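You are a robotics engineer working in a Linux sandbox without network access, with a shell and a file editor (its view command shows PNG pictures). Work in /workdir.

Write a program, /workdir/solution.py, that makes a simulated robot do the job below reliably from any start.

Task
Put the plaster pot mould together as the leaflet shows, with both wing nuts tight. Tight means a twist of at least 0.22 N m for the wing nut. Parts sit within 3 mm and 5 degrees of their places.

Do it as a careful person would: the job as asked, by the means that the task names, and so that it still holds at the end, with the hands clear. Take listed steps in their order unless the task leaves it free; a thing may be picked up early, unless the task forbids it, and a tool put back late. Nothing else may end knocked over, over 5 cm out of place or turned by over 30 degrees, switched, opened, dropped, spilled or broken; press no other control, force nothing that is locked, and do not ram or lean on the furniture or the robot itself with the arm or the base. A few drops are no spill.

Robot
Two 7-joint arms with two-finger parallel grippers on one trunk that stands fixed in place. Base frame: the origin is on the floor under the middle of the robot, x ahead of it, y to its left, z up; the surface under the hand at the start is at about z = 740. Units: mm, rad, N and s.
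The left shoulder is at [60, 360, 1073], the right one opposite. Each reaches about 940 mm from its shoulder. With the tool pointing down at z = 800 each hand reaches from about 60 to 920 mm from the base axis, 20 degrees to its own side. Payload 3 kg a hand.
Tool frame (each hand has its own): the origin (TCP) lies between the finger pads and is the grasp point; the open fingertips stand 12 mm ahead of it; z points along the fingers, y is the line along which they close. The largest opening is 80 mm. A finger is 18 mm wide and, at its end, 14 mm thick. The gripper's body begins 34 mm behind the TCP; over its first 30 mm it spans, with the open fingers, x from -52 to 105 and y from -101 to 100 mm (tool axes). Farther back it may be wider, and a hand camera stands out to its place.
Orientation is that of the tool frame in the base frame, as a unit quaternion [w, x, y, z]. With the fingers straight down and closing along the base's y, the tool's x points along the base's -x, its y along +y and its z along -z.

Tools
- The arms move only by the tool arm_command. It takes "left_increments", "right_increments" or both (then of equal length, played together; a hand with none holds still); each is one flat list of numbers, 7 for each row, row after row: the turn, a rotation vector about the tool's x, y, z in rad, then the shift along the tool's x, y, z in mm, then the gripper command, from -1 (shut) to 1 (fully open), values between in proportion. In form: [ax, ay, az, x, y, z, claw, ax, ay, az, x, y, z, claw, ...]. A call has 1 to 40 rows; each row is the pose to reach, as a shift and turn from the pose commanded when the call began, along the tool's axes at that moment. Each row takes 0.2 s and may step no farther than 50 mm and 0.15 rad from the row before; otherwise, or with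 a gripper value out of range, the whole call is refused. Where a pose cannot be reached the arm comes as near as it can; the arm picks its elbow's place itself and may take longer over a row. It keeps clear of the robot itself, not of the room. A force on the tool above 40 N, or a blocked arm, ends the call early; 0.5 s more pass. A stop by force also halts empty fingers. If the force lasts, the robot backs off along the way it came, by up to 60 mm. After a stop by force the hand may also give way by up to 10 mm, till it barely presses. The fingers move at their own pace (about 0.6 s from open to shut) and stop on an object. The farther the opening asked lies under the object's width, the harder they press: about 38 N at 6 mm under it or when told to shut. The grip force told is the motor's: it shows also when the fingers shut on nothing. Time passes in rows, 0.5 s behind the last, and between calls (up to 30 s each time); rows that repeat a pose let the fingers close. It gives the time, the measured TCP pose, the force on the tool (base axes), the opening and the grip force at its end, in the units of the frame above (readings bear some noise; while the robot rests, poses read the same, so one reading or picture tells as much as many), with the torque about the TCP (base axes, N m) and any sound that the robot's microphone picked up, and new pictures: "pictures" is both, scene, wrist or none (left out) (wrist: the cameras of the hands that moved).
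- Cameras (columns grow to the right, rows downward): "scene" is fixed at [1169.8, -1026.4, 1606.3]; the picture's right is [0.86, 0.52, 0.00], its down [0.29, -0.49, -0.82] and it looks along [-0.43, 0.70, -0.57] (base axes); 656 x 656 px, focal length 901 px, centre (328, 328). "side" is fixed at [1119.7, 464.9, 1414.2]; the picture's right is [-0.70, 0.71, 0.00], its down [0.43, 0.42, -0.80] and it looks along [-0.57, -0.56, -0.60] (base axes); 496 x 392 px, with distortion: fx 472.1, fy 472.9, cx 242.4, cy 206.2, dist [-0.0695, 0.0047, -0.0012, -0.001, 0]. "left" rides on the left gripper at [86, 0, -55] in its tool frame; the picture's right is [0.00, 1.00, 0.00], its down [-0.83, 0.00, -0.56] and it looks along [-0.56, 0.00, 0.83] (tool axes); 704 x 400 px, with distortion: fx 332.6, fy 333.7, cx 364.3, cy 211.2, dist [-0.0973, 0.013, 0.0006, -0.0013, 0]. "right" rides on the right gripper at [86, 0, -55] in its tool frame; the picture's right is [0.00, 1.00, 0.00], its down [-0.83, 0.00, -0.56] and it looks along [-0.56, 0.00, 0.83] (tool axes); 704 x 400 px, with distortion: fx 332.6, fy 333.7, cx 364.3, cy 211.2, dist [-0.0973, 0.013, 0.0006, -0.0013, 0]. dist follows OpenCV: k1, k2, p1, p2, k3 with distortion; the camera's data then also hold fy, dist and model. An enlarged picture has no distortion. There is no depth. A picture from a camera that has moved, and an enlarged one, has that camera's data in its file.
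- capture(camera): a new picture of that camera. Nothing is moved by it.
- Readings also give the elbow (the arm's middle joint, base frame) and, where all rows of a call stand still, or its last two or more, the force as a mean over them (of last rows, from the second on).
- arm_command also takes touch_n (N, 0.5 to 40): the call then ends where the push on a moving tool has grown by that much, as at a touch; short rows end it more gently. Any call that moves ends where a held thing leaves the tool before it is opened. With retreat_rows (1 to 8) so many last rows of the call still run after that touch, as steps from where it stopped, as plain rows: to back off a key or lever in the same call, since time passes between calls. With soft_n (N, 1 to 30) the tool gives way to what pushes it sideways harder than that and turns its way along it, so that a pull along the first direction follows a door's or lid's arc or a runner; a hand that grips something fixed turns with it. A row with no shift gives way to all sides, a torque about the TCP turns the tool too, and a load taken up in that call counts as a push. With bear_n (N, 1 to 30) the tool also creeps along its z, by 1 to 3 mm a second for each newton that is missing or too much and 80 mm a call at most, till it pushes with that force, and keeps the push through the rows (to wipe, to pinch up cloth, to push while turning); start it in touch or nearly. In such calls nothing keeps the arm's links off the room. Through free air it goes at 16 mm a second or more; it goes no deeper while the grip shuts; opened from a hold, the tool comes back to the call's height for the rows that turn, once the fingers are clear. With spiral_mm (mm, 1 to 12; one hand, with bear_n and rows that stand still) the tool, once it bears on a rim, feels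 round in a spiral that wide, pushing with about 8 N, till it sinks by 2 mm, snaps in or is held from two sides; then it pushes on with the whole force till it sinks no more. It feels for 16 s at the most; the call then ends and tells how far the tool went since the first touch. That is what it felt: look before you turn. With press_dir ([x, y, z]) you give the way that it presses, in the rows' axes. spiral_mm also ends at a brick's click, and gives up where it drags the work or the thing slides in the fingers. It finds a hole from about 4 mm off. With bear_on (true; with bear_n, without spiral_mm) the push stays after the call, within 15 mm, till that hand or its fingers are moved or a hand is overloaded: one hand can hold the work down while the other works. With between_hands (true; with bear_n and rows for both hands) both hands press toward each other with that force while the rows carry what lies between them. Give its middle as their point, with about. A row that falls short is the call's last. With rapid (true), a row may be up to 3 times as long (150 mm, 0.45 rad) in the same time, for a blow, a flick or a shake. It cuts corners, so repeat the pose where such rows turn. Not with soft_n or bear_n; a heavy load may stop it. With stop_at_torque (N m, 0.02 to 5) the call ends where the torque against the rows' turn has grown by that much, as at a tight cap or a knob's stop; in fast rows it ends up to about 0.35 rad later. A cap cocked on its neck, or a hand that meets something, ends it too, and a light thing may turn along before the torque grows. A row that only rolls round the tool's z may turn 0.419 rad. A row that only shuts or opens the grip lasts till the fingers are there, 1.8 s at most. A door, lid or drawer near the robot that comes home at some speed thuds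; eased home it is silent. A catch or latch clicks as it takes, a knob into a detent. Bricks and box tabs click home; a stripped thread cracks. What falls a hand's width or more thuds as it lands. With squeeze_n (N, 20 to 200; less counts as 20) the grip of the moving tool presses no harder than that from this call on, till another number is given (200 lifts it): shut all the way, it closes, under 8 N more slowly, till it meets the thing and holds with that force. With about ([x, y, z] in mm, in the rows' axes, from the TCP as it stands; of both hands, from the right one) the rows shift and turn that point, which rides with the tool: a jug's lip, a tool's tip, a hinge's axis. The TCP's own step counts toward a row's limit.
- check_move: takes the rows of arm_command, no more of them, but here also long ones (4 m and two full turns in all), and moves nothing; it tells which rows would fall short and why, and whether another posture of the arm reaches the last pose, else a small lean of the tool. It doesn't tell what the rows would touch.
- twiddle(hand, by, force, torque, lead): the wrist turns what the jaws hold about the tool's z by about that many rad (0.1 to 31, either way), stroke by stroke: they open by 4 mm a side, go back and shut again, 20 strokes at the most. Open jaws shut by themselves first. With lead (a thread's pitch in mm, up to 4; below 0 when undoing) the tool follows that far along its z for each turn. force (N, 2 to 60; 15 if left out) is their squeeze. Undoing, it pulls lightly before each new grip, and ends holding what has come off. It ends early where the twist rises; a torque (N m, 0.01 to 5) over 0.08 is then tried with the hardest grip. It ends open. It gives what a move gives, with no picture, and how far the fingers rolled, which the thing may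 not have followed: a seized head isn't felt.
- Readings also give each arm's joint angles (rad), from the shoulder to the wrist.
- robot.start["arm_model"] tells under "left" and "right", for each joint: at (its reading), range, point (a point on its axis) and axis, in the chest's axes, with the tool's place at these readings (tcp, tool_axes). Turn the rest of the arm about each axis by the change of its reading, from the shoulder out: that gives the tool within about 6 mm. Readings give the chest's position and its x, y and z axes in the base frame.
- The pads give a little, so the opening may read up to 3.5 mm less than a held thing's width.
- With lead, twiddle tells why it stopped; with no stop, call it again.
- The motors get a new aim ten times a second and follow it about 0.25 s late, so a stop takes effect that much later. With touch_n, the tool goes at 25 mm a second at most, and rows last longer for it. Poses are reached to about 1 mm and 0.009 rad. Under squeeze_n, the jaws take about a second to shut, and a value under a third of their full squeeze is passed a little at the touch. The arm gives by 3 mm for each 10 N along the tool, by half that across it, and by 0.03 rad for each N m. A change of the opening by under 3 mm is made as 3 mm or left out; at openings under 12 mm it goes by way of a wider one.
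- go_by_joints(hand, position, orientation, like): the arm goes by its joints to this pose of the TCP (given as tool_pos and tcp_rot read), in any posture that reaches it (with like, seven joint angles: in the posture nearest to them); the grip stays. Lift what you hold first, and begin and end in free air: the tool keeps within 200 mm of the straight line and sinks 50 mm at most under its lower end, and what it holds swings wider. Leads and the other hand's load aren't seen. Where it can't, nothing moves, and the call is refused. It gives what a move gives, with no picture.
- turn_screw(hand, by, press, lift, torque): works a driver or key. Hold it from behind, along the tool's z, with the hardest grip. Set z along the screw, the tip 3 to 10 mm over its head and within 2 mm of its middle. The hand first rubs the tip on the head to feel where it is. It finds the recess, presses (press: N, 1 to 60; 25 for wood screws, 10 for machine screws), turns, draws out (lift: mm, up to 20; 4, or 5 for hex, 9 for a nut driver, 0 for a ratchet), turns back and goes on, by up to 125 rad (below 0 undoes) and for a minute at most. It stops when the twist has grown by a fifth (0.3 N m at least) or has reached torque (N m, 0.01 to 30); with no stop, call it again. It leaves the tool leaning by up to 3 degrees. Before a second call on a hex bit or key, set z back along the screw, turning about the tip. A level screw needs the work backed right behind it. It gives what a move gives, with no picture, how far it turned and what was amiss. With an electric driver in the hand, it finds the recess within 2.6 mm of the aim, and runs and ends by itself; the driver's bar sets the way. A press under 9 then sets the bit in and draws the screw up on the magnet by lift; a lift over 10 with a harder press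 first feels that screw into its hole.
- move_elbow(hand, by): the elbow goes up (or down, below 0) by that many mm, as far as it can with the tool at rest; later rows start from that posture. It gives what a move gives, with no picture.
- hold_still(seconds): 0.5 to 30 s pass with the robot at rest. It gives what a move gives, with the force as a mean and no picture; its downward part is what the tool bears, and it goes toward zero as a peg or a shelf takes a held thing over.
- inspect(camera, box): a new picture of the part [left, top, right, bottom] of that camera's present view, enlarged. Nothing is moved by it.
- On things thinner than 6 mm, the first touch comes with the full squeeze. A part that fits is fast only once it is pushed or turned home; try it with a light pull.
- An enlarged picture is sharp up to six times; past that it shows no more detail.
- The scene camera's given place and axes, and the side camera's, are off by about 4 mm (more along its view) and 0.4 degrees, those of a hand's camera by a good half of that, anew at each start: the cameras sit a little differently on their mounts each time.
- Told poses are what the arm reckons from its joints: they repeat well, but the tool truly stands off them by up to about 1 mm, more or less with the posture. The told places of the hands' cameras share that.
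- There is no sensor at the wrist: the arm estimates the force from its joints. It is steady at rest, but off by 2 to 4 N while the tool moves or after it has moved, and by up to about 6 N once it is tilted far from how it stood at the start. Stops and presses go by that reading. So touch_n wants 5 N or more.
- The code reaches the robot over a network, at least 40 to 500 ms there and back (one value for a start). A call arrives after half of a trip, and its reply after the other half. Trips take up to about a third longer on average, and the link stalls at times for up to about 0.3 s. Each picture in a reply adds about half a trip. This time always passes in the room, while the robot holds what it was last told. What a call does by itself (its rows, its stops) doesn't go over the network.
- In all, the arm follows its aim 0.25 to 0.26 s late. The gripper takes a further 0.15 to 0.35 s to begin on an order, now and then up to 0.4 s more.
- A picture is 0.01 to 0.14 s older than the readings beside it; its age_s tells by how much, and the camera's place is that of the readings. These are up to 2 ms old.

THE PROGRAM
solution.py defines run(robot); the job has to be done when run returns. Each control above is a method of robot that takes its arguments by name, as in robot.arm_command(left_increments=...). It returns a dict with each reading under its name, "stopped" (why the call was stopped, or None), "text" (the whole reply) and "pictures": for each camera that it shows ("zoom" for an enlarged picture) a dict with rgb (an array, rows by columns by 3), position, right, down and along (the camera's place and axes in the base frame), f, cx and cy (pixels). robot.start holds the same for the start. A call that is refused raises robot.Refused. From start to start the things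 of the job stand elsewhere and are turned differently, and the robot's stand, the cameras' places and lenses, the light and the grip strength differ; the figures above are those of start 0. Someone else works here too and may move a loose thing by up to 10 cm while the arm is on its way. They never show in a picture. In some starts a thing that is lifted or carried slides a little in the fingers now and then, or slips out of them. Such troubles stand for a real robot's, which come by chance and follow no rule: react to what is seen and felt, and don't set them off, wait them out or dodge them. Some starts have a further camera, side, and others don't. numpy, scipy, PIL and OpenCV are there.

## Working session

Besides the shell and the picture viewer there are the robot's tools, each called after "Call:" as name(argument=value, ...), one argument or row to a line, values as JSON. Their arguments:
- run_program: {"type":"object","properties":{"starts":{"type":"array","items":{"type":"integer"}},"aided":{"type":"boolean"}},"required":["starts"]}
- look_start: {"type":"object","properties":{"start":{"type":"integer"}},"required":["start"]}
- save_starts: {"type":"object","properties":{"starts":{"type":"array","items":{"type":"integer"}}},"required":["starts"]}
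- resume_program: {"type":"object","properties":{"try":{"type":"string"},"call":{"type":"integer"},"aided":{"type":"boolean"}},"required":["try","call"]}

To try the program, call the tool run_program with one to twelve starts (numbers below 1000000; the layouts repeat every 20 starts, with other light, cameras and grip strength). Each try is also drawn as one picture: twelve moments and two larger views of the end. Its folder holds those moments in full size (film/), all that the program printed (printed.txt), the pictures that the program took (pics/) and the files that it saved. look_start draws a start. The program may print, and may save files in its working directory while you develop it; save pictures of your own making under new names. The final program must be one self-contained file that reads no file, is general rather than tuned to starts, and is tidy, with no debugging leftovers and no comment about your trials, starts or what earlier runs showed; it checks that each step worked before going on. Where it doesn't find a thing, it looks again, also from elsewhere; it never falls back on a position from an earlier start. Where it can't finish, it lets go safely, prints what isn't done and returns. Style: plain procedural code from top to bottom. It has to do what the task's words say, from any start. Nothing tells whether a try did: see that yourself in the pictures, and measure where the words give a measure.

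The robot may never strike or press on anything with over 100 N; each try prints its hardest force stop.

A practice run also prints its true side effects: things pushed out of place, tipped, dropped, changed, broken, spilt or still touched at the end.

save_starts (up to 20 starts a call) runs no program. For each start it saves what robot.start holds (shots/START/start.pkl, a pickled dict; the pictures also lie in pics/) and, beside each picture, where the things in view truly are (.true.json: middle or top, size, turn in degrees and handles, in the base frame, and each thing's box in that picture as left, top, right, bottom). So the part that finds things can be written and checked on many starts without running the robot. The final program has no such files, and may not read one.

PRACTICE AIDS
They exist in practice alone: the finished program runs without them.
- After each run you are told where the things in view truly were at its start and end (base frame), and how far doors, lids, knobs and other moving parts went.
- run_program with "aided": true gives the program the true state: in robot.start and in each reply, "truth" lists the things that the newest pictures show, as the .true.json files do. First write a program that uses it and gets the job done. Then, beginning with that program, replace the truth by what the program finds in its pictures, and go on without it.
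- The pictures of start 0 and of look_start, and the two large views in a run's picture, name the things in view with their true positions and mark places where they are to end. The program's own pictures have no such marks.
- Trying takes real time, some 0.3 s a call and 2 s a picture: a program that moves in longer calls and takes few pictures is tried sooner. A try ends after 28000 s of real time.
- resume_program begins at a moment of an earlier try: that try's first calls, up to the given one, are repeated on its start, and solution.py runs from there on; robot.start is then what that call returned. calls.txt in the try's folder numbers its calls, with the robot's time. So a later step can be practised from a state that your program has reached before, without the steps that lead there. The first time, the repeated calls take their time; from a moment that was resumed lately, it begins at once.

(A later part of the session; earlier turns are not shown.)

```bash
cd /workdir; cat src/37_search.py src/40_plan.py
```

```text
# ---------------------------------------------------------------- searching the pictures

# Each kind's colour against the table's, as logarithms of red/green, blue/green and green, and how much it varies.
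PLASTER, BOARD = ((0.19, -0.19, 0.45), (0.08, 0.08, 0.25)), ((0.32, -0.41, 0.22), (0.06, 0.07, 0.22))
TINTS = {"table": ((0, 0, 0), (0.09, 0.09, 0.6)), "floor": ((0.3, -0.3, -1.1), (0.2, 0.2, 0.4)),
         "leaflet": ((0.2, -0.2, 0.2), (0.08, 0.08, 0.5)),
         "block board": BOARD, "rail board": BOARD, "base": ((0.42, -0.4, -0.2), (0.06, 0.08, 0.2)),
         "plate": ((-0.33, -0.48, 0.1), (0.14, 0.12, 0.4)), "foot": PLASTER, "side": PLASTER,
         "pin": ((0.35, -0.8, 0.05), (0.15, 0.18, 0.6)), "nut": ((0.14, -0.14, -0.2), (0.12, 0.13, 0.5))}
CONTRARY = {"leaflet": {"table": 2, "floor": 2}, "block board": {"base": 1}, "rail board": {"base": 1, "plate": 1}}

# The turns from upright in which each kind can come to rest, the likeliest first.
QUARTER = np.pi / 2
RESTS = {"foot": [0 * X, X * QUARTER, Y * QUARTER], "pin": [0 * X, Y * QUARTER, Y * np.pi],
         "side": [0 * X, X * QUARTER, -X * QUARTER, Y * QUARTER, -Y * QUARTER],
         "nut": [0 * X, X * 1.69, Y * 2.11, Y * 0.7, X * np.pi]}


def table_tint(views):
    """The table's colour as one camera sees it."""
    tints = np.vstack([view["tint"][::8, ::8].reshape(-1, 3) for view in views])
    blueness = tints[:, 1] - tints[:, 0]
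    return np.median(tints[blueness > np.percentile(blueness, 35)], axis=0)


def resemblance(view, kind):
    """For each pixel how like a kind's its colour is, from 0 to 1."""
    mean, spread = np.array(TINTS[kind], np.float32)
    alike = np.exp(-0.5 * np.square((view["tint"] - cell["tint"][view["hand"]] - mean) / spread).sum(2))
    return np.maximum(alike, (view["smooth"].min(2) > 235) & (TINTS[kind] is PLASTER))


def covered(view, things, border=0):
    """The pixels at which these things are to be seen."""
    mask = np.zeros(view["size"][::-1], np.uint8)
    for thing in things:
        for solid in MODELS[thing["kind"]]["pieces"]:
            corners = pixels_of(view, carry(thing["pose"], solid)).clip(-3e4, 3e4).astype(np.int32)
            cv2.fillConvexPoly(mask, cv2.convexHull(corners), 1)
    return cv2.dilate(mask, np.ones((2 * border + 1,) * 2, np.uint8)) > 0


def traits_of(view, kind, blur, known):
    """For each pixel: the direction of the edges near it as a doubled angle, how well its colour suits the kind, and 1."""
    across, down = (cv2.Sobel(view["smooth"], cv2.CV_32F, *order, scale=1 / 8) for order in ((1, 0), (0, 1)))
    xx, yy, xy = (across ** 2).sum(2), (down ** 2).sum(2), (across * down).sum(2)
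    colour = resemblance(view, kind)
    if kind == "nut":
        colour *= 2 * cv2.GaussianBlur((xx + yy) / (xx + yy + 100), (0, 0), 2)
    for other, weight in CONTRARY.get(kind, {}).items():
        colour -= weight * resemblance(view, other)
    traits = np.dstack([(xx - yy) / (xx + yy + 50), 2 * xy / (xx + yy + 50), colour.clip(-2, 1)]).astype(np.float32)
    traits[covered(view, known, 2)] = 0, 0, -2 * (kind == "leaflet")
    sigma = blur * view["f"] / (view["camera"][2, 3] - TABLE)
    traits = cv2.GaussianBlur(traits, (0, 0), sigma) * [0.6 * sigma + 0.5, 0.6 * sigma + 0.5, 1]
    return np.dstack([traits, np.ones(colour.shape)]).astype(np.float32)


def sample(view, image, points):
    """The image's values where rows of points show, zero where they don't, and their pixels."""
    lens = np.column_stack([np.eye(3, 2) * view["f"], [*view["middle"], 1]])
    pixels = cv2.perspectiveTransform(np.ascontiguousarray(points, np.float32), lens @ inverse(view["camera"])[:3])
    return cv2.remap(image, pixels, None, cv2.INTER_NEAREST), pixels


def template_of(kind, rest):
    """Points on a resting thing: on the edges it shows from above, just ahead along them, in its colour, not in its colour."""
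    pose = standing(kind, rest, [600, 0, TABLE], 0)
    above = {"camera": shift([600, 0, 3000]) @ DOWN, "f": 2260, "middle": np.full(2, 500), "size": np.full(2, 1000), "blinds": []}
    points, _, normals, lengths = edges_in_view(MODELS[kind], pose, above, most=2000)
    chosen = np.searchsorted(np.cumsum(lengths), (np.arange(64) + 0.5) * lengths.sum() / 64)
    groups = [points[chosen], points[chosen] + np.column_stack([normals[chosen, ::-1], np.zeros(64)])]
    heights = np.full(MAP_SIZE, TABLE)
    cells, tops = tops_of({"kind": kind, "pose": pose})
    heights[cells] = np.maximum(tops, TABLE)
    apart = cv2.distanceTransform((heights == TABLE).astype(np.uint8), cv2.DIST_L2, 3)
    raised = (heights > TABLE + BOARD_TOP + 1) & ("board" in kind)
    for region in ((apart == 0) & ~raised, raised | ((apart > 7) & (apart < 9))):
        spots = np.column_stack([np.argwhere(region) + MAP_CORNER, heights[region]])
        groups.append(spots[np.random.default_rng(0).choice(len(spots), 32)])
    return carry(inverse(pose), np.vstack(groups))


def agreement(poses, template, views, traits):
    """How well the views bear out each pose of a template."""
    points = spread_over(poses, template)
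    flat = np.ptp(points[0, :, 2]) < 29
    sums = np.zeros((len(poses), 128, 2), np.float32)
    for view, image in zip(views, traits):
        near = np.flatnonzero(sample(view, image, points[:, :64:8])[0][..., 3].any(1))
        if len(near):
            values, pixels = sample(view, image, points[near])
            x, y = (pixels[:, 64:128, k] - pixels[:, :64, k] for k in range(2))
            along = (values[:, :64, 0] * (y * y - x * x) - values[:, :64, 1] * 2 * x * y) / (x * x + y * y + 1e-6)
            values[:, 64:128, 2], values[:, 64:128, 3] = along.clip(-0.2, 1), values[:, :64, 3]
            sums[near] += values[:, 64:, 2:]
    return sum(weight * part[..., 0].mean(1) / (part[..., 1].mean(1) + 0.4)
               for weight, part in zip((1, 0.7, -0.7 * flat), np.split(sums, (64, 96), axis=1)))


def likely_spots(kind, views, traits, ground, around, within, step):
    """The spots on the table, a step apart, at which the colours speak most for a thing of the kind."""
    radius = MODELS[kind]["radius"]
    spots = np.stack(np.meshgrid(*(np.arange(-far, far, step) + middle for middle, far in zip(around, within))), -1)
    levels = ground[cells_under(spots)]
    points = np.dstack([spots, levels + min(MODELS[kind]["centre"][2], 15)]).astype(np.float32)
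    sums = sum(sample(view, image, points)[0] for view, image in zip(views, traits))
    free = (levels < TABLE + 120) & (cell["clutter"][cells_under(spots)] == TABLE)
    suits, edged = (ndimage.gaussian_filter(free * image / (sums[..., 3] + 0.3), 0.33 * radius / step)
                    for image in (sums[..., 2].clip(0), np.hypot(sums[..., 0], sums[..., 1])))
    if kind in PLACES:
        suits *= (0.1 + edged) * suits / (ndimage.maximum_filter(suits, int(2 * radius / step)) + 1e-6)
    return spots.reshape(-1, 2)[np.argsort(-suits, axis=None)[:900]]


def search(kind, views, known, around=(660, 0), within=(380, 620), tries=8):
    """Poses in which the views show a thing of a kind, apart from the known things; the most credible first."""
    model, loose = MODELS[kind], kind in PLACES
    step = 2.2 + model["radius"] / 22
    ground = heights_of([thing for thing in known if thing["kind"] not in PLACES or "place" in thing])
    hiding = [thing for thing in known if not loose or thing["kind"] in (*PLACES, "leaflet")]
    if kind == "leaflet":
        views = [dict(view, smooth=np.dstack([60 * resemblance(view, "table")] * 3)) for view in views]
    traits = [traits_of(view, kind, 0.45 * step, hiding) for view in views]
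    spots = likely_spots(kind, views, traits, ground, around, within, step)
    under = 0.8 * model["skin"][::len(model["skin"]) // 60] + 0.2 * model["centre"]
    count = int(2.5 * model["radius"] / step) * 2
    poses, scores, templates = [], [], []
    for rarity, rest in enumerate(RESTS.get(kind, [0 * X])):
        template = template_of(kind, rest)
        for yaw in np.arange(count) * 2 * np.pi / count:
            batch = np.tile(standing(kind, rest, np.zeros(3), yaw), (len(spots), 1, 1))
            batch[:, :2, 3] += spots
            batch[:, 2, 3] += ground[cells_under(spread_over(batch, under))].max(1) if loose else TABLE
            poses.append(batch)
            scores.append(agreement(batch, template, views, traits) - 0.04 * rarity)
            templates += [(template, 0.04 * rarity)] * len(spots)
    poses, scores, found = np.vstack(poses), np.concatenate(scores), []
    middles = spread_over(poses, model["centre"][None])[:, 0]
    if kind == "leaflet":
        turned_away = (poses[:, :2, 1] * (middles[:, :2] - around)).sum(1) < 0
        scores[turned_away] = -1
    for _ in range(tries):
        best = scores.argmax()
        thing = {"kind": kind, "pose": poses[best]}
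        showing = [view for view in views if inside(view, pixels_of(view, outline_of(thing))).any()]
        template, doubt = templates[best]
        pose, quality = fit(model, poses[best], showing, step, neighbours_of(thing, known), LOOSE if loose else STANDING)
        if not loose:
            slid = np.array([pose @ shift([x, y, 0]) for x in range(-80, 81, 8) for y in range(-80, 81, 8)])
            pose, quality = fit(model, slid[agreement(slid, template, views, traits).argmax()], showing, 8,
                                neighbours_of(thing, known), STANDING)
        found.append((quality + agreement(pose[None], template, views, traits)[0] - doubt, pose))
        near = np.linalg.norm(middles - middles[best], axis=1) < 0.5 * model["radius"] + 5
        twins = np.array(spins_of(poses[best], SPINS[kind]))[:, :3, :3]
        scores[near] -= 0.04
        scores[np.flatnonzero(near)[np.einsum("nij,kij->nk", poses[near, :3, :3], twins).max(1) > 2.5]] = -1
    return sorted(found, key=lambda result: -result[0])


def map_clutter(views):
    """Marks where the views show neither the table nor a known thing as a heap to keep clear of."""
    spots = np.moveaxis(np.mgrid[:MAP_SIZE[0]:2, :MAP_SIZE[1]:2], 0, 2) + MAP_CORNER
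    points = np.dstack([spots, np.full(spots.shape[:2], TABLE)]).astype(np.float32)
    warmth = np.full(spots.shape[:2], np.nan)
    for view in views:
        tint = view["tint"] - cell["tint"][view["hand"]]
        values = sample(view, np.float32(tint[..., 0] - tint[..., 1]) * ~covered(view, cell["things"], 6), points)[0]
        warmth = np.fmin(warmth, np.where(values == 0, np.nan, values))
    labels, count = ndimage.label(ndimage.binary_opening(warmth > 0.25, np.ones((11, 11))))
    heaps = np.isin(labels, 1 + np.flatnonzero(ndimage.mean(np.nan_to_num(warmth), labels, np.arange(count) + 1) > 0.42))
    depth = ndimage.distance_transform_edt(np.kron(ndimage.binary_fill_holes(heaps), np.ones((2, 2))))
    cell["clutter"] = (TABLE + np.minimum(12 + depth, 60) * (depth > 0)).astype(np.float32)


# ---------------------------------------------------------------- planning grips

FINGER_TIP = 12.3

# Where the fingers may hold each kind: the point between them, the line along which they close, the width there,
# how far the fingertips may reach past the point, and what speaks against the place.
HOLDS = {
    "foot": [((x, 0, 13), Y, 58, (4, 8), (x / 45) ** 2) for x in range(-45, 46, 15)]
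            + [((k * 28, y, 11), Z, 22, (4, 8), 0.5) for k in BOTH for y in (-14, 0, 14)],
    "pin": [((0, 0, 21), Y, 12, (-1, 0, 3, 6), 0)],
    "side": [((0, 14.5, 34), Y, 29, (4, 8), 0)]
            + [((k * CAVITY_X, 21.75, 36), Y, 14.5, (4,), 1.5) for k in BOTH]
            + [((k * 49, 14.5, z), Y, 29, (4, 8), 2.0) for k in BOTH for z in (20, 32)]
            + [((k * 30, y, 23), Z, 46, (4, 8), 0.5) for k in BOTH for y in (12, 21)],
    "plate": [((x, 0, 6), Y, 58, (1, 3.8), (x / 25) ** 2) for x in range(-30, 31, 15)],
    "nut": [((0, 0, 5.5), Y, 19, (3.2,), 0), ((0, 0, 17), X, 42.6, (0, 3, 6), 0.5), ((0, 0, 7.5), Z, 15, (3, 6), 3.0)],
}

# The turns from upright in which a part may be stood on the table between two grips,
# and the leans from which it rocks back upright when it is let go.
STANDS = {"foot": [0 * X, Y * QUARTER], "pin": [0 * X, Y * QUARTER], "side": [0 * X, Y * QUARTER, -Y * QUARTER],
          "plate": [0 * X], "nut": [0 * X, X * 1.69]}
ROCKS = {"nut": [X * 0.3, Y * 0.3, X * 0.55, Y * 0.55]}
GOAL, START = -1, -2


def gap_between(model, points):
    near = points[((points > model["low"] - 3) & (points < model["high"] + 3)).all(1)]
    return distance_to(model, near).min(initial=3.0)


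def grips_on(kind):
    """All tool poses, in a part's own frame, that hold it with the pads alone; with their widths and costs."""
    if kind not in cell["grips"]:
        model, grips = MODELS[kind], []
        for point, closing, width, bites, cost in HOLDS[kind]:
            for angle in np.arange(48) * np.pi / 24:
                along = turn(closing * angle)[:3, :3] @ (X if closing[2] else -Z)
                for way, bite in ((way, bite) for way in BOTH for bite in bites):
                    tool = shift(point - (FINGER_TIP - bite) * along)
                    tool[:3, :3] = np.column_stack([np.cross(way * closing, along), way * closing, along])
                    fingers = np.vstack([finger_points(tool[None], width + gap)[0] for gap in (1, 9)])
                    if gap_between(model, fingers) > 0 and gap_between(model, carry(tool, HAND["skin"])) > 2.9:
                        grips.append((tool, width, cost + 0.2 * (max(bites) - bite)))
        cell["grips"][kind] = [np.array(column) for column in zip(*grips)]
    return cell["grips"][kind]


def spins_of(pose, count):
    return [pose @ turn(Z * 2 * np.pi * k / count) for k in range(count)]


def likenesses(kind, pose):
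    """The poses in which a part can't be told from one in this pose."""
    if kind == "pin":
        level = np.arctan2(pose[2, 1], pose[2, 0])
        return spins_of(pose @ turn(Z * level), 24 if lean_of(pose) < 0.5 else 2)
    return spins_of(pose, 1 if kind == "side" else 2)


def standing(kind, turned, place, yaw):
    """The pose of a part that is turned from upright and stands with its middle over a place."""
    pose = turn(Z * yaw) @ turn(turned) @ shift(-MODELS[kind]["centre"])
    return shift(place - Z * carry(pose, MODELS[kind]["corners"])[:, 2].min()) @ pose


def levelled(kind, pose):
    """The nearest pose with the same middle in which a part could rest on level ground."""
    rests = [turn(rest) for rest in RESTS.get(kind, [0 * X])]
    turns = [turn_onto(like[:3, :3] @ rest[2, :3], Z) for like in likenesses(kind, pose) for rest in rests]
    return turn_about(carry(pose, MODELS[kind]["centre"]), min(turns, key=np.linalg.norm)) @ pose


def free_places(thing, maps):
    """Level places on the table or a board with room for a part and the hand round it, well spread out."""
    kernel = np.ones((2 * int(MODELS[thing["kind"]]["radius"]) + 25,) * 2, np.uint8)
    highest, lowest = cv2.dilate(maps[0], kernel), cv2.erode(maps[0], kernel)
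    room = ndimage.distance_transform_edt(maps[0] < TABLE + BOARD_TOP + 5)
    spots = np.mgrid[450:801:10, -420:421:10].reshape(2, -1).T
    cells = cells_under(spots)
    level = (highest[cells] - lowest[cells] < 1.5) & (highest[cells] < TABLE + BOARD_TOP + 3)
    worth = room[cells].clip(0, 110) - 0.25 * np.linalg.norm(spots - (middle_of(thing)[:2] + [600, 0]) / 2, axis=1)
    places = []
    for spot in np.column_stack([spots, maps[0][cells]])[level][np.argsort(-worth[level])]:
        if len(places) < 8 and all(np.linalg.norm(spot - place) > 90 for place in places):
            places.append(spot)
    return places


def stations_of(thing, goals, maps):
    """The poses in which a part may be taken up, let go on its way, and left for good.

    Each comes with what speaks against it, and with START, GOAL or the number of the pose that the part settles in.
    """
    kind = thing["kind"]
    stations = [(start, 12 * angle_between(pose, start), START)
                for pose in likenesses(kind, thing["pose"]) for start in (pose, levelled(kind, pose))]
    for place in free_places(thing, maps):
        for yaw in np.arange(12) * np.pi / 6:
            upright = len(stations)
            for k, turned in enumerate(STANDS[kind] + ROCKS.get(kind, [])):
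                stations.append((standing(kind, turned, place, yaw), 3.5 + 0.7 * k, upright + k * (k < len(STANDS[kind]))))
    return [np.array(column) for column in zip(*stations, *((goal, 0, GOAL) for goal in goals))]


def cheapest_way(costs, settled):
    """Up to three moves, each as hand, station, next station and grip, that take a part to a goal at least cost."""
    onward, stages, way = np.full(len(settled), np.inf), [], []
    for _ in range(3):
        leaving = costs + np.select([settled == START, settled == GOAL], [np.inf, 0], onward[settled])[:, None]
        taking = costs + leaving.min(1, keepdims=True)
        onward = taking.min((0, 2))
        stages.append((taking, leaving))
    station = np.where(settled == START, onward, np.inf).argmin()
    while station != GOAL and np.isfinite(onward[station]):
        taking, leaving = stages.pop()
        side, grip = np.unravel_index(taking[:, station].argmin(), taking[:, station].shape)
        way.append((side, station, leaving[side, :, grip].argmin(), grip))
        station = settled[way[-1][2]]
    return way


def plan_move(thing, goals):
    """The best move that takes a part to one of its goals, or on toward them; None if there is none."""
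    maps = height_maps(without=thing)
    grips, widths, grip_costs = grips_on(thing["kind"])
    poses, drawbacks, settled = stations_of(thing, goals, maps)
    tools = poses[:, None] @ grips
    costs = np.array([effort_of(hand, tools.reshape(-1, 4, 4)).reshape(len(poses), -1) + 0.4 * (hand != cell["busy"])
                      for hand in HANDS]) + drawbacks[:, None] + grip_costs / 2
    if thing["kind"] == "nut":
        costs[:, -len(goals):, (grips[:, 2, 2] > -0.999) | (widths > 20)] = np.inf
    checked = set()
    while way := cheapest_way(costs, settled):
        unchecked = {(move[0], station) for move in way for station in move[1:3]} - checked
        checked |= unchecked
        for side, station in unchecked:
            some = np.flatnonzero(np.isfinite(costs[side, station]))
            costs[side, station, some] += crowding_of(HANDS[side], tools[station, some], widths[some], maps)
        if not unchecked:
            side, start, end, grip = way[0]
            if not within_reach(HANDS[side], tools[[start], grip]):
                costs[side, start, grip] = np.inf
            elif not within_reach(HANDS[side], tools[[start, end], grip]):
                costs[side, end, grip] = np.inf
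            else:
                return {"hand": HANDS[side], "start": poses[start], "end": poses[end], "grip": grips[grip],
                        "width": widths[grip], "final": len(way) == 1}
    return None
```

```bash
cd /workdir; cat src/50_moves.py src/55_survey.py src/58_handling.py
```

```text
# ---------------------------------------------------------------- moving and looking

PARKED = {hand: shift([470, HANDED[hand] * 500, 1090]) @ DOWN for hand in HANDS}
SEEN = 0.3
LOOSE, STANDING = (5, 5, 3, 0.15, 0.15, 0.15), (8, 8, 0.7, 0.003, 0.003, 0.1)


def make_way(hand):
    """Parks the other hand, if that is the one at work."""
    if cell["busy"] not in (hand, None):
        travel(cell["busy"], PARKED[cell["busy"]], 80)
        cell["busy"] = None


def raise_elbow(hand):
    """Brings the elbow back up if the arm has let it swing out."""
    drop = postures_for(hand, tool_pose(hand)[None])["elbow"][0, 2] - cell["readings"][hand + "_elbow"][2]
    if drop > 20:
        note("elbow", hand=hand, drop=drop, q=np.array(cell["readings"][hand + "_joint angles"]))
        call("move_elbow", hand=hand, by=float(drop))
        note("raised", hand=hand, q=np.array(cell["readings"][hand + "_joint angles"]), s=cell["readings"]["stopped"])


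def travel(hand, goal, opening=None):
    """Takes a hand and its load to a pose, over everything on the table; the fingers open only once they are clear."""
    make_way(hand)
    cell["busy"] = hand
    raise_elbow(hand)
    before = cell["opening"][hand]
    opening = before if opening is None else opening
    load = carry(cell["grasp"], MODELS[cell["load"]["kind"]]["skin"]) if cell["load"] else None
    rise, onward = route(hand, tool_pose(hand), goal, max(opening, opening_of(hand)), load, height_maps(cell["load"]))
    stopped = play(hand, rise + onward, [before] * len(rise) + [opening] * len(onward))
    if stopped or np.linalg.norm(tool_pose(hand)[:3, 3] - goal[:3, 3]) > 8:
        note("travel", hand=hand, goal=goal[:3, 3], stopped=stopped, q=np.array(cell["readings"][hand + "_joint angles"]))
        raise Setback(f"the {hand} hand didn't get where it was sent")
    raise_elbow(hand)


def viewpoints(point, distance, without=None):
    """The hand best placed to look at a point, and two poses from which its camera sees it from different sides."""
    maps, all_maps = height_maps(without), height_maps()
    turns = np.array([turn(Z * yaw) @ DOWN @ turn(Y * pitch)
                      for yaw in np.arange(12) * np.pi / 6 for pitch in (-0.1, 0.2, 0.5)])
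    pairs = []
    for hand in HANDS:
        cameras = turns @ cell["mount"][hand]
        sights = cameras[:, :3, 2]
        tools = turns.copy()
        tools[:, :3, 3] = point - cameras[:, :3, 3] - sights * distance
        lifts = lifts_for(hand, tools, 80, None, all_maps)
        tools[:, 2, 3] += lifts
        rays = point - sights[:, None] * np.linspace(30, distance, 60)[:, None]
        costs = effort_of(hand, tools) + lifts / 8 + 6 * (gaps_under(rays, maps, (4,))[0] < 0) + (hand != cell["busy"])
        apart = np.arccos(np.clip(sights @ sights.T, -1, 1))
        rolls = rolls_for(hand, tools)
        both = costs[:, None] + costs + 12 * (0.75 - apart).clip(0) + 0.5 * np.abs(rolls[:, None] - rolls)
        first, second = np.unravel_index(both.argmin(), both.shape)
        pairs.append((both.min(), hand, [tools[first], tools[second]]))
    cost, hand, tools = min(pairs, key=lambda pair: pair[0])
    return hand, tools if np.isfinite(cost) else []


def middle_of(thing):
    return carry(thing["pose"], MODELS[thing["kind"]]["centre"])


def outline_of(thing):
    return carry(thing["pose"], MODELS[thing["kind"]]["corners"])


def neighbours_of(thing, things=None):
    """The models and poses of the things that may hide parts of this one."""
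    return [(MODELS[other["kind"]], shift(-3 * Z * ("board" in other["kind"])) @ other["pose"])
            for other in (cell["things"] if things is None else things)
            if other is not thing and np.linalg.norm(middle_of(other) - middle_of(thing))
            < MODELS[other["kind"]]["radius"] + MODELS[thing["kind"]]["radius"] + 50]


def views_of(thing):
    """Two close views of a thing from different sides."""
    hand, tools = viewpoints(middle_of(thing), 150 + 1.3 * MODELS[thing["kind"]]["radius"], thing)
    views = []
    for tool in tools:
        travel(hand, tool, 80)
        views.append(take_view(hand, outline_of(thing), margin=14))
    return [view for view in views if view]


def put_at(thing, pose):
    """Notes a thing's pose; if it belongs to the mould, the rest of the mould goes with it."""
    thing["pose"] = pose
    if "place" in thing:
        for member in cell["things"]:
            if "place" in member:
                member["pose"] = pose @ inverse(thing["place"]) @ member["place"]


def refit(thing, views, reach, spread, guesses=()):
    """Fits a thing to the views, from where it is thought to be and from the guesses. Tells whether they show it."""
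    views = [view for view in views if view]
    fits = [fit(MODELS[thing["kind"]], pose, views, reach, neighbours_of(thing), spread)
            for pose in (thing["pose"], *guesses)]
    pose, quality = max(fits, key=lambda result: result[1])
    before = thing["pose"]
    if quality > SEEN:
        put_at(thing, pose)
    note("refit", thing, views, q=quality, by=pose[:3, 3] - before[:3, 3], all=np.array([f[1] for f in fits]))
    return quality > SEEN


def refit_mould(views, reach=3.5):
    """Fits the base and what sits on it to the views. Tells whether they show it."""
    base, views = cell["base"], [view for view in views if view]
    members = [thing for thing in cell["things"] if "place" in thing and thing["kind"] not in ("pin", "nut")]
    if len(members) not in cell["moulds"]:
        cell["moulds"][len(members)] = joined([(MODELS[thing["kind"]], thing["place"]) for thing in members])
    others = neighbours_of(base, [thing for thing in cell["things"] if not any(thing is member for member in members)])
    level = shift([*base["pose"][:2, 3], TABLE]) @ turn(Z * yaw_of(base["pose"]))
    pose, quality = fit(cell["moulds"][len(members)], level, views, reach, others, (1.5, 1.5, 0.7, 0.003, 0.003, 0.012))
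    note("mould", dict(base, pose=pose, model=cell["moulds"][len(members)], others=others), views, q=quality, by=pose[:3, 3] - base["pose"][:3, 3])
    if quality > SEEN:
        put_at(base, pose)
    return quality > SEEN


# ---------------------------------------------------------------- finding things

SURVEY_ROWS = ((490, 0.44), (660, 0.35), (720, -0.05))
TILE = box((-0.72, 0.72), (-0.57, 0.24), (1,)) * 400
CREDIBLE = 0.7


def survey_poses(hand, sideways):
    """Tool poses high above the hand's half of the table, in the order of a round trip."""
    return [shift([x, HANDED[hand] * y, 1060]) @ DOWN @ turn(Y * pitch)
            for y, rows in zip(sideways, (SURVEY_ROWS, SURVEY_ROWS[::-1])) for x, pitch in rows]


def tiles_from(hand, sideways):
    """Wide views of strips of the table that lie so far to the hand's side."""
    views = []
    for tool in survey_poses(hand, sideways):
        travel(hand, tool, 80)
        views.append(take_view(hand, carry(tool_pose(hand) @ cell["mount"][hand], TILE), margin=0))
    return views


def survey():
    """Calibrates the hand cameras and maps everything on the table."""
    views = []
    for hand in HANDS:
        for tool in survey_poses(hand, (420, 140))[1:]:
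            travel(hand, tool, 80)
            if calibrate_camera(hand):
                break
        tiles = tiles_from(hand, (420, 140))
        cell["tint"][hand] = table_tint(tiles)
        views += tiles
    cell["clutter"][:] = TABLE
    for kinds in (("rail board", "block board", "base", "plate", "leaflet", "foot", "side", "side"),
                  ("pin", "pin", "nut", "nut")):
        for kind in kinds:
            merit, pose = search(kind, views, cell["things"], tries=8 if kind in PLACES else 4)[0]
            if kind not in PLACES:
                pose[2, 3] = TABLE
            if kind in PLACES or kind == "base" or merit > CREDIBLE:
                cell["things"].append({"kind": kind, "pose": pose})
            note("survey", cell["things"][-1], merit=merit)
        map_clutter(views)
    cell["base"] = things_of("base")[0]
    cell["base"]["place"] = np.eye(4)


def things_of(kind):
    return [thing for thing in cell["things"] if thing["kind"] == kind]


def apart_from(thing):
    """The things that neither are this one nor go with it."""
    return [other for other in cell["things"] if other is not thing and not ("place" in thing and "place" in other)]


def look_closely(thing):
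    """Measures a thing's pose from two sides. Tells whether it is there."""
    kind, model, views = thing["kind"], MODELS[thing["kind"]], views_of(thing)
    if len(views) < 2:
        return False
    if kind == "base":
        pose, merit = fit(model, thing["pose"], views, 8, neighbours_of(thing), STANDING)[0], np.inf
    else:
        merit, pose = search(kind, views, apart_from(thing), middle_of(thing)[:2], (16, 16), tries=6)[0]
    shown = min(support(model, pose, [view], neighbours_of(thing)) for view in views)
    note("close", dict(thing, pose=pose), views, merit=merit, shown=shown)
    if shown < (0.42 if kind == "base" else SEEN) or merit < CREDIBLE:
        return False
    if kind in PLACES:
        gap = gaps_under(carry(pose, model["skin"]), {0: heights_of(apart_from(thing))}, (0,))[0]
        pose = shift(-Z * gap * (abs(gap) < 2.5)) @ pose
    put_at(thing, pose)
    return True


def lookouts(thing):
    """Sets of wide views, first of the strip where a thing last was, then twice of the whole table."""
    y = np.clip(middle_of(thing)[1], -450, 450)
    yield tiles_from(HANDS[int(y < 0)], (abs(y),)), (660, y), (380, 200)
    for sideways in ((420, 140), (290, 20)):
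        yield [view for hand in HANDS for view in tiles_from(hand, sideways)], (660, 0), (380, 620)


def locate(thing):
    """Measures where a thing is; if it isn't where it was, looks for it from elsewhere."""
    if look_closely(thing):
        return
    for views, around, within in lookouts(thing):
        tried = []
        for merit, pose in search(thing["kind"], views, apart_from(thing), around, within):
            note("candidate", dict(thing, pose=pose), merit=merit)
            if merit > CREDIBLE and len(tried) < 2 and all(np.linalg.norm(pose[:3, 3] - place) > 25 for place in tried):
                tried.append(pose[:3, 3])
                put_at(thing, pose)
                if look_closely(thing):
                    return
    raise Unfinished(f"the {thing['kind']} is nowhere to be seen")


# ---------------------------------------------------------------- taking and placing

# How each kind comes to its place: two offsets from it at which the hand looks, and one from which it feels its way.
APPROACHES = {"foot": [(0, 0, 100), (0, 0, 14), (0, 0, 10)], "pin": [(0, 0, 85), (0, 0, 18), (0, 0, 14)],
              "side": [(0, 4, 75), (0, 4, 14), (0, 0.7, 7)], "plate": [(0, 60, 45), (0, 0, 30), (0, 0, 23)],
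              "nut": [(0, 0, 35), (0, 0, 8), (0, 0, 3)]}


def way_out(tool):
    """The direction nearest to straight up in which the fingers slide off what is between them."""
    return unit(Z - tool[:3, 1] * tool[2, 1])


def widest_opening(hand, tool, width, thing):
    """The opening, as generous as the things around allow, with which to come down on a part."""
    maps = height_maps(without=thing)
    slacks = [slack for slack in (10, 7, 4.5) if width + 2 * slack <= 80]
    crowding = [crowding_of(hand, tool[None], np.array([width]), maps, slack)[0] for slack in slacks]
    return width + 2 * slacks[int(np.argmin(crowding)) if np.isfinite(crowding[-1]) else -1]


def draw_off(hand, opening):
    """Opens the fingers so far and draws them off what they held."""
    cell["load"], tool = None, tool_pose(hand)
    set_opening(hand, opening)
    glide(hand, shift(way_out(tool) * 30) @ tool, step=8, rest=0)


def let_go(hand):
    draw_off(hand, widest_opening(hand, tool_pose(hand), cell["move"]["width"], cell["load"]))


def take(part, move):
    """Grips a part as the move says and lifts it."""
    hand, width = move["hand"], move["width"]
    part["pose"] = min(likenesses(part["kind"], part["pose"]), key=lambda pose: angle_between(pose, move["start"]))
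    tool = move["start"] @ move["grip"]
    grip, opening = inverse(part["pose"]) @ tool, widest_opening(hand, tool, width, part)
    travel(hand, shift(way_out(tool) * 45) @ tool, opening)
    view = take_view(hand, outline_of(part), margin=8)
    height = part["pose"][2, 3]
    if view and not refit(part, [view], 3, (1, 1, 0.3, 0.005, 0.005, 0.02)):
        raise Setback(f"the {part['kind']} is no longer where it was")
    tool = shift(Z * (height - part["pose"][2, 3])) @ part["pose"] @ grip
    settle_at(hand, shift(way_out(tool) * 30) @ tool)
    short = press_to(hand, tool, step=4)
    if short < 2.5:
        set_opening(hand, 0)
    note("gripped", hand=hand, short=short, width=width)
    if short >= 2.5 or abs(opening_of(hand) - width + 1.5) > 3.5:
        draw_off(hand, opening)
        raise Setback(f"the fingers missed the {part['kind']}")
    cell.update(load=part, move=move, grasp=inverse(tool_pose(hand)) @ part["pose"])
    glide(hand, shift(Z * 20) @ tool_pose(hand), step=7, rest=0)


def tool_for(pose):
    """Where the tool must be for the held part to have this pose."""
    return pose @ inverse(cell["grasp"])


def measure_load(hand, also=()):
    """Sees how the part lies in the hand. Gives the view, which also shows these points."""
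    part, tool = cell["load"], tool_pose(hand)
    view = take_view(hand, np.vstack([outline_of(part), *also]), margin=8)
    guesses = [tool @ turn(Y * pivot) @ inverse(cell["move"]["grip"]) for pivot in (-0.25, 0, 0.25)]
    if not refit(part, [view], 4, (2, 2, 2, 0.05, 0.05, 0.05), guesses):
        raise Setback(f"the {part['kind']} isn't to be seen in the fingers")
    cell["grasp"] = inverse(tool) @ part["pose"]
    return view


def set_down(hand, pose):
    """Stands the held part on the table in this pose."""
    travel(hand, tool_for(shift(Z * 25) @ pose))
    try:
        measure_load(hand)
    except Setback as setback:
        print(f"Setting down by touch: {setback}.")
    settle_at(hand, tool_for(shift(Z * 8) @ pose))
    short = press_to(hand, tool_for(shift(-Z * 3) @ pose), force=6, step=2)
    note("down", cell["load"], hand=hand, short=short)
    let_go(hand)


def bring_over(hand, place, offset, first=False):
    """Brings the held part to an offset from its place, and sees part and mould in one picture."""
    (travel if first else settle_at)(hand, tool_for(cell["base"]["pose"] @ place @ shift(offset)))
    view = measure_load(hand, [carry(cell["base"]["pose"] @ place, box((-25, 25), (-25, 25), (-8, 0)))])
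    if not refit_mould([view], 4 if first else 2) and first:
        raise Setback("the mould is no longer where it was")


def seat(hand, place):
    """Lowers the held part into its place on the base, feeling for the way in if it catches."""
    part = cell["load"]
    far, near, last = APPROACHES[part["kind"]]
    bring_over(hand, place, far, first=True)
    for attempt in range(3):
        bring_over(hand, place, near)
        pose = cell["base"]["pose"] @ place
        settle_at(hand, tool_for(pose @ shift(last)))
        press_to(hand, tool_for(shift(-Z * 2.5) @ pose), step=2.5)
        note("touch", hand=hand, off=part["pose"][:3, 3] - pose[:3, 3])
        if attempt and part["pose"][2, 3] - pose[2, 3] > 1.7 and part["kind"] != "nut":
            play(hand, [tool_pose(hand)] * 2, bear_n=8, spiral_mm=3, press_dir=[float(n) for n in -tool_pose(hand)[2, :3]])
            note("spiral", hand=hand, off=part["pose"][:3, 3] - pose[:3, 3])
        if part["pose"][2, 3] - pose[2, 3] < 1.7:
            return
        glide(hand, shift(Z * (near[2] + pose[2, 3] - part["pose"][2, 3])) @ tool_pose(hand), step=5)
    raise Setback(f"the {part['kind']} doesn't go into its place")


def misplacement(part, place):
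    """How far a part is from a place on the base, as a share of what is still right."""
    there = cell["base"]["pose"] @ place
    apart = np.linalg.norm(middle_of(part) - carry(there, MODELS[part["kind"]]["centre"]))
    turned = lean_of(part["pose"]) if part["kind"] == "pin" else angle_between(part["pose"], there)
    return max(apart / 2.2, turned / 0.07)


def sits_right(part, place):
    """Looks whether a part that was let go sits in its place; if so, it belongs to the mould from now on."""
    views = views_of(part)
    shown = refit(part, views, 3, (2, 2, 2, 0.03, 0.03, 0.03))
    refit_mould(views)
    note("sits", part, off=(inverse(cell["base"]["pose"] @ place) @ part["pose"])[:3, 3], share=misplacement(part, place))
    if shown and misplacement(part, place) < 1:
        part.update(place=place, pose=cell["base"]["pose"] @ place)
    return "place" in part
```

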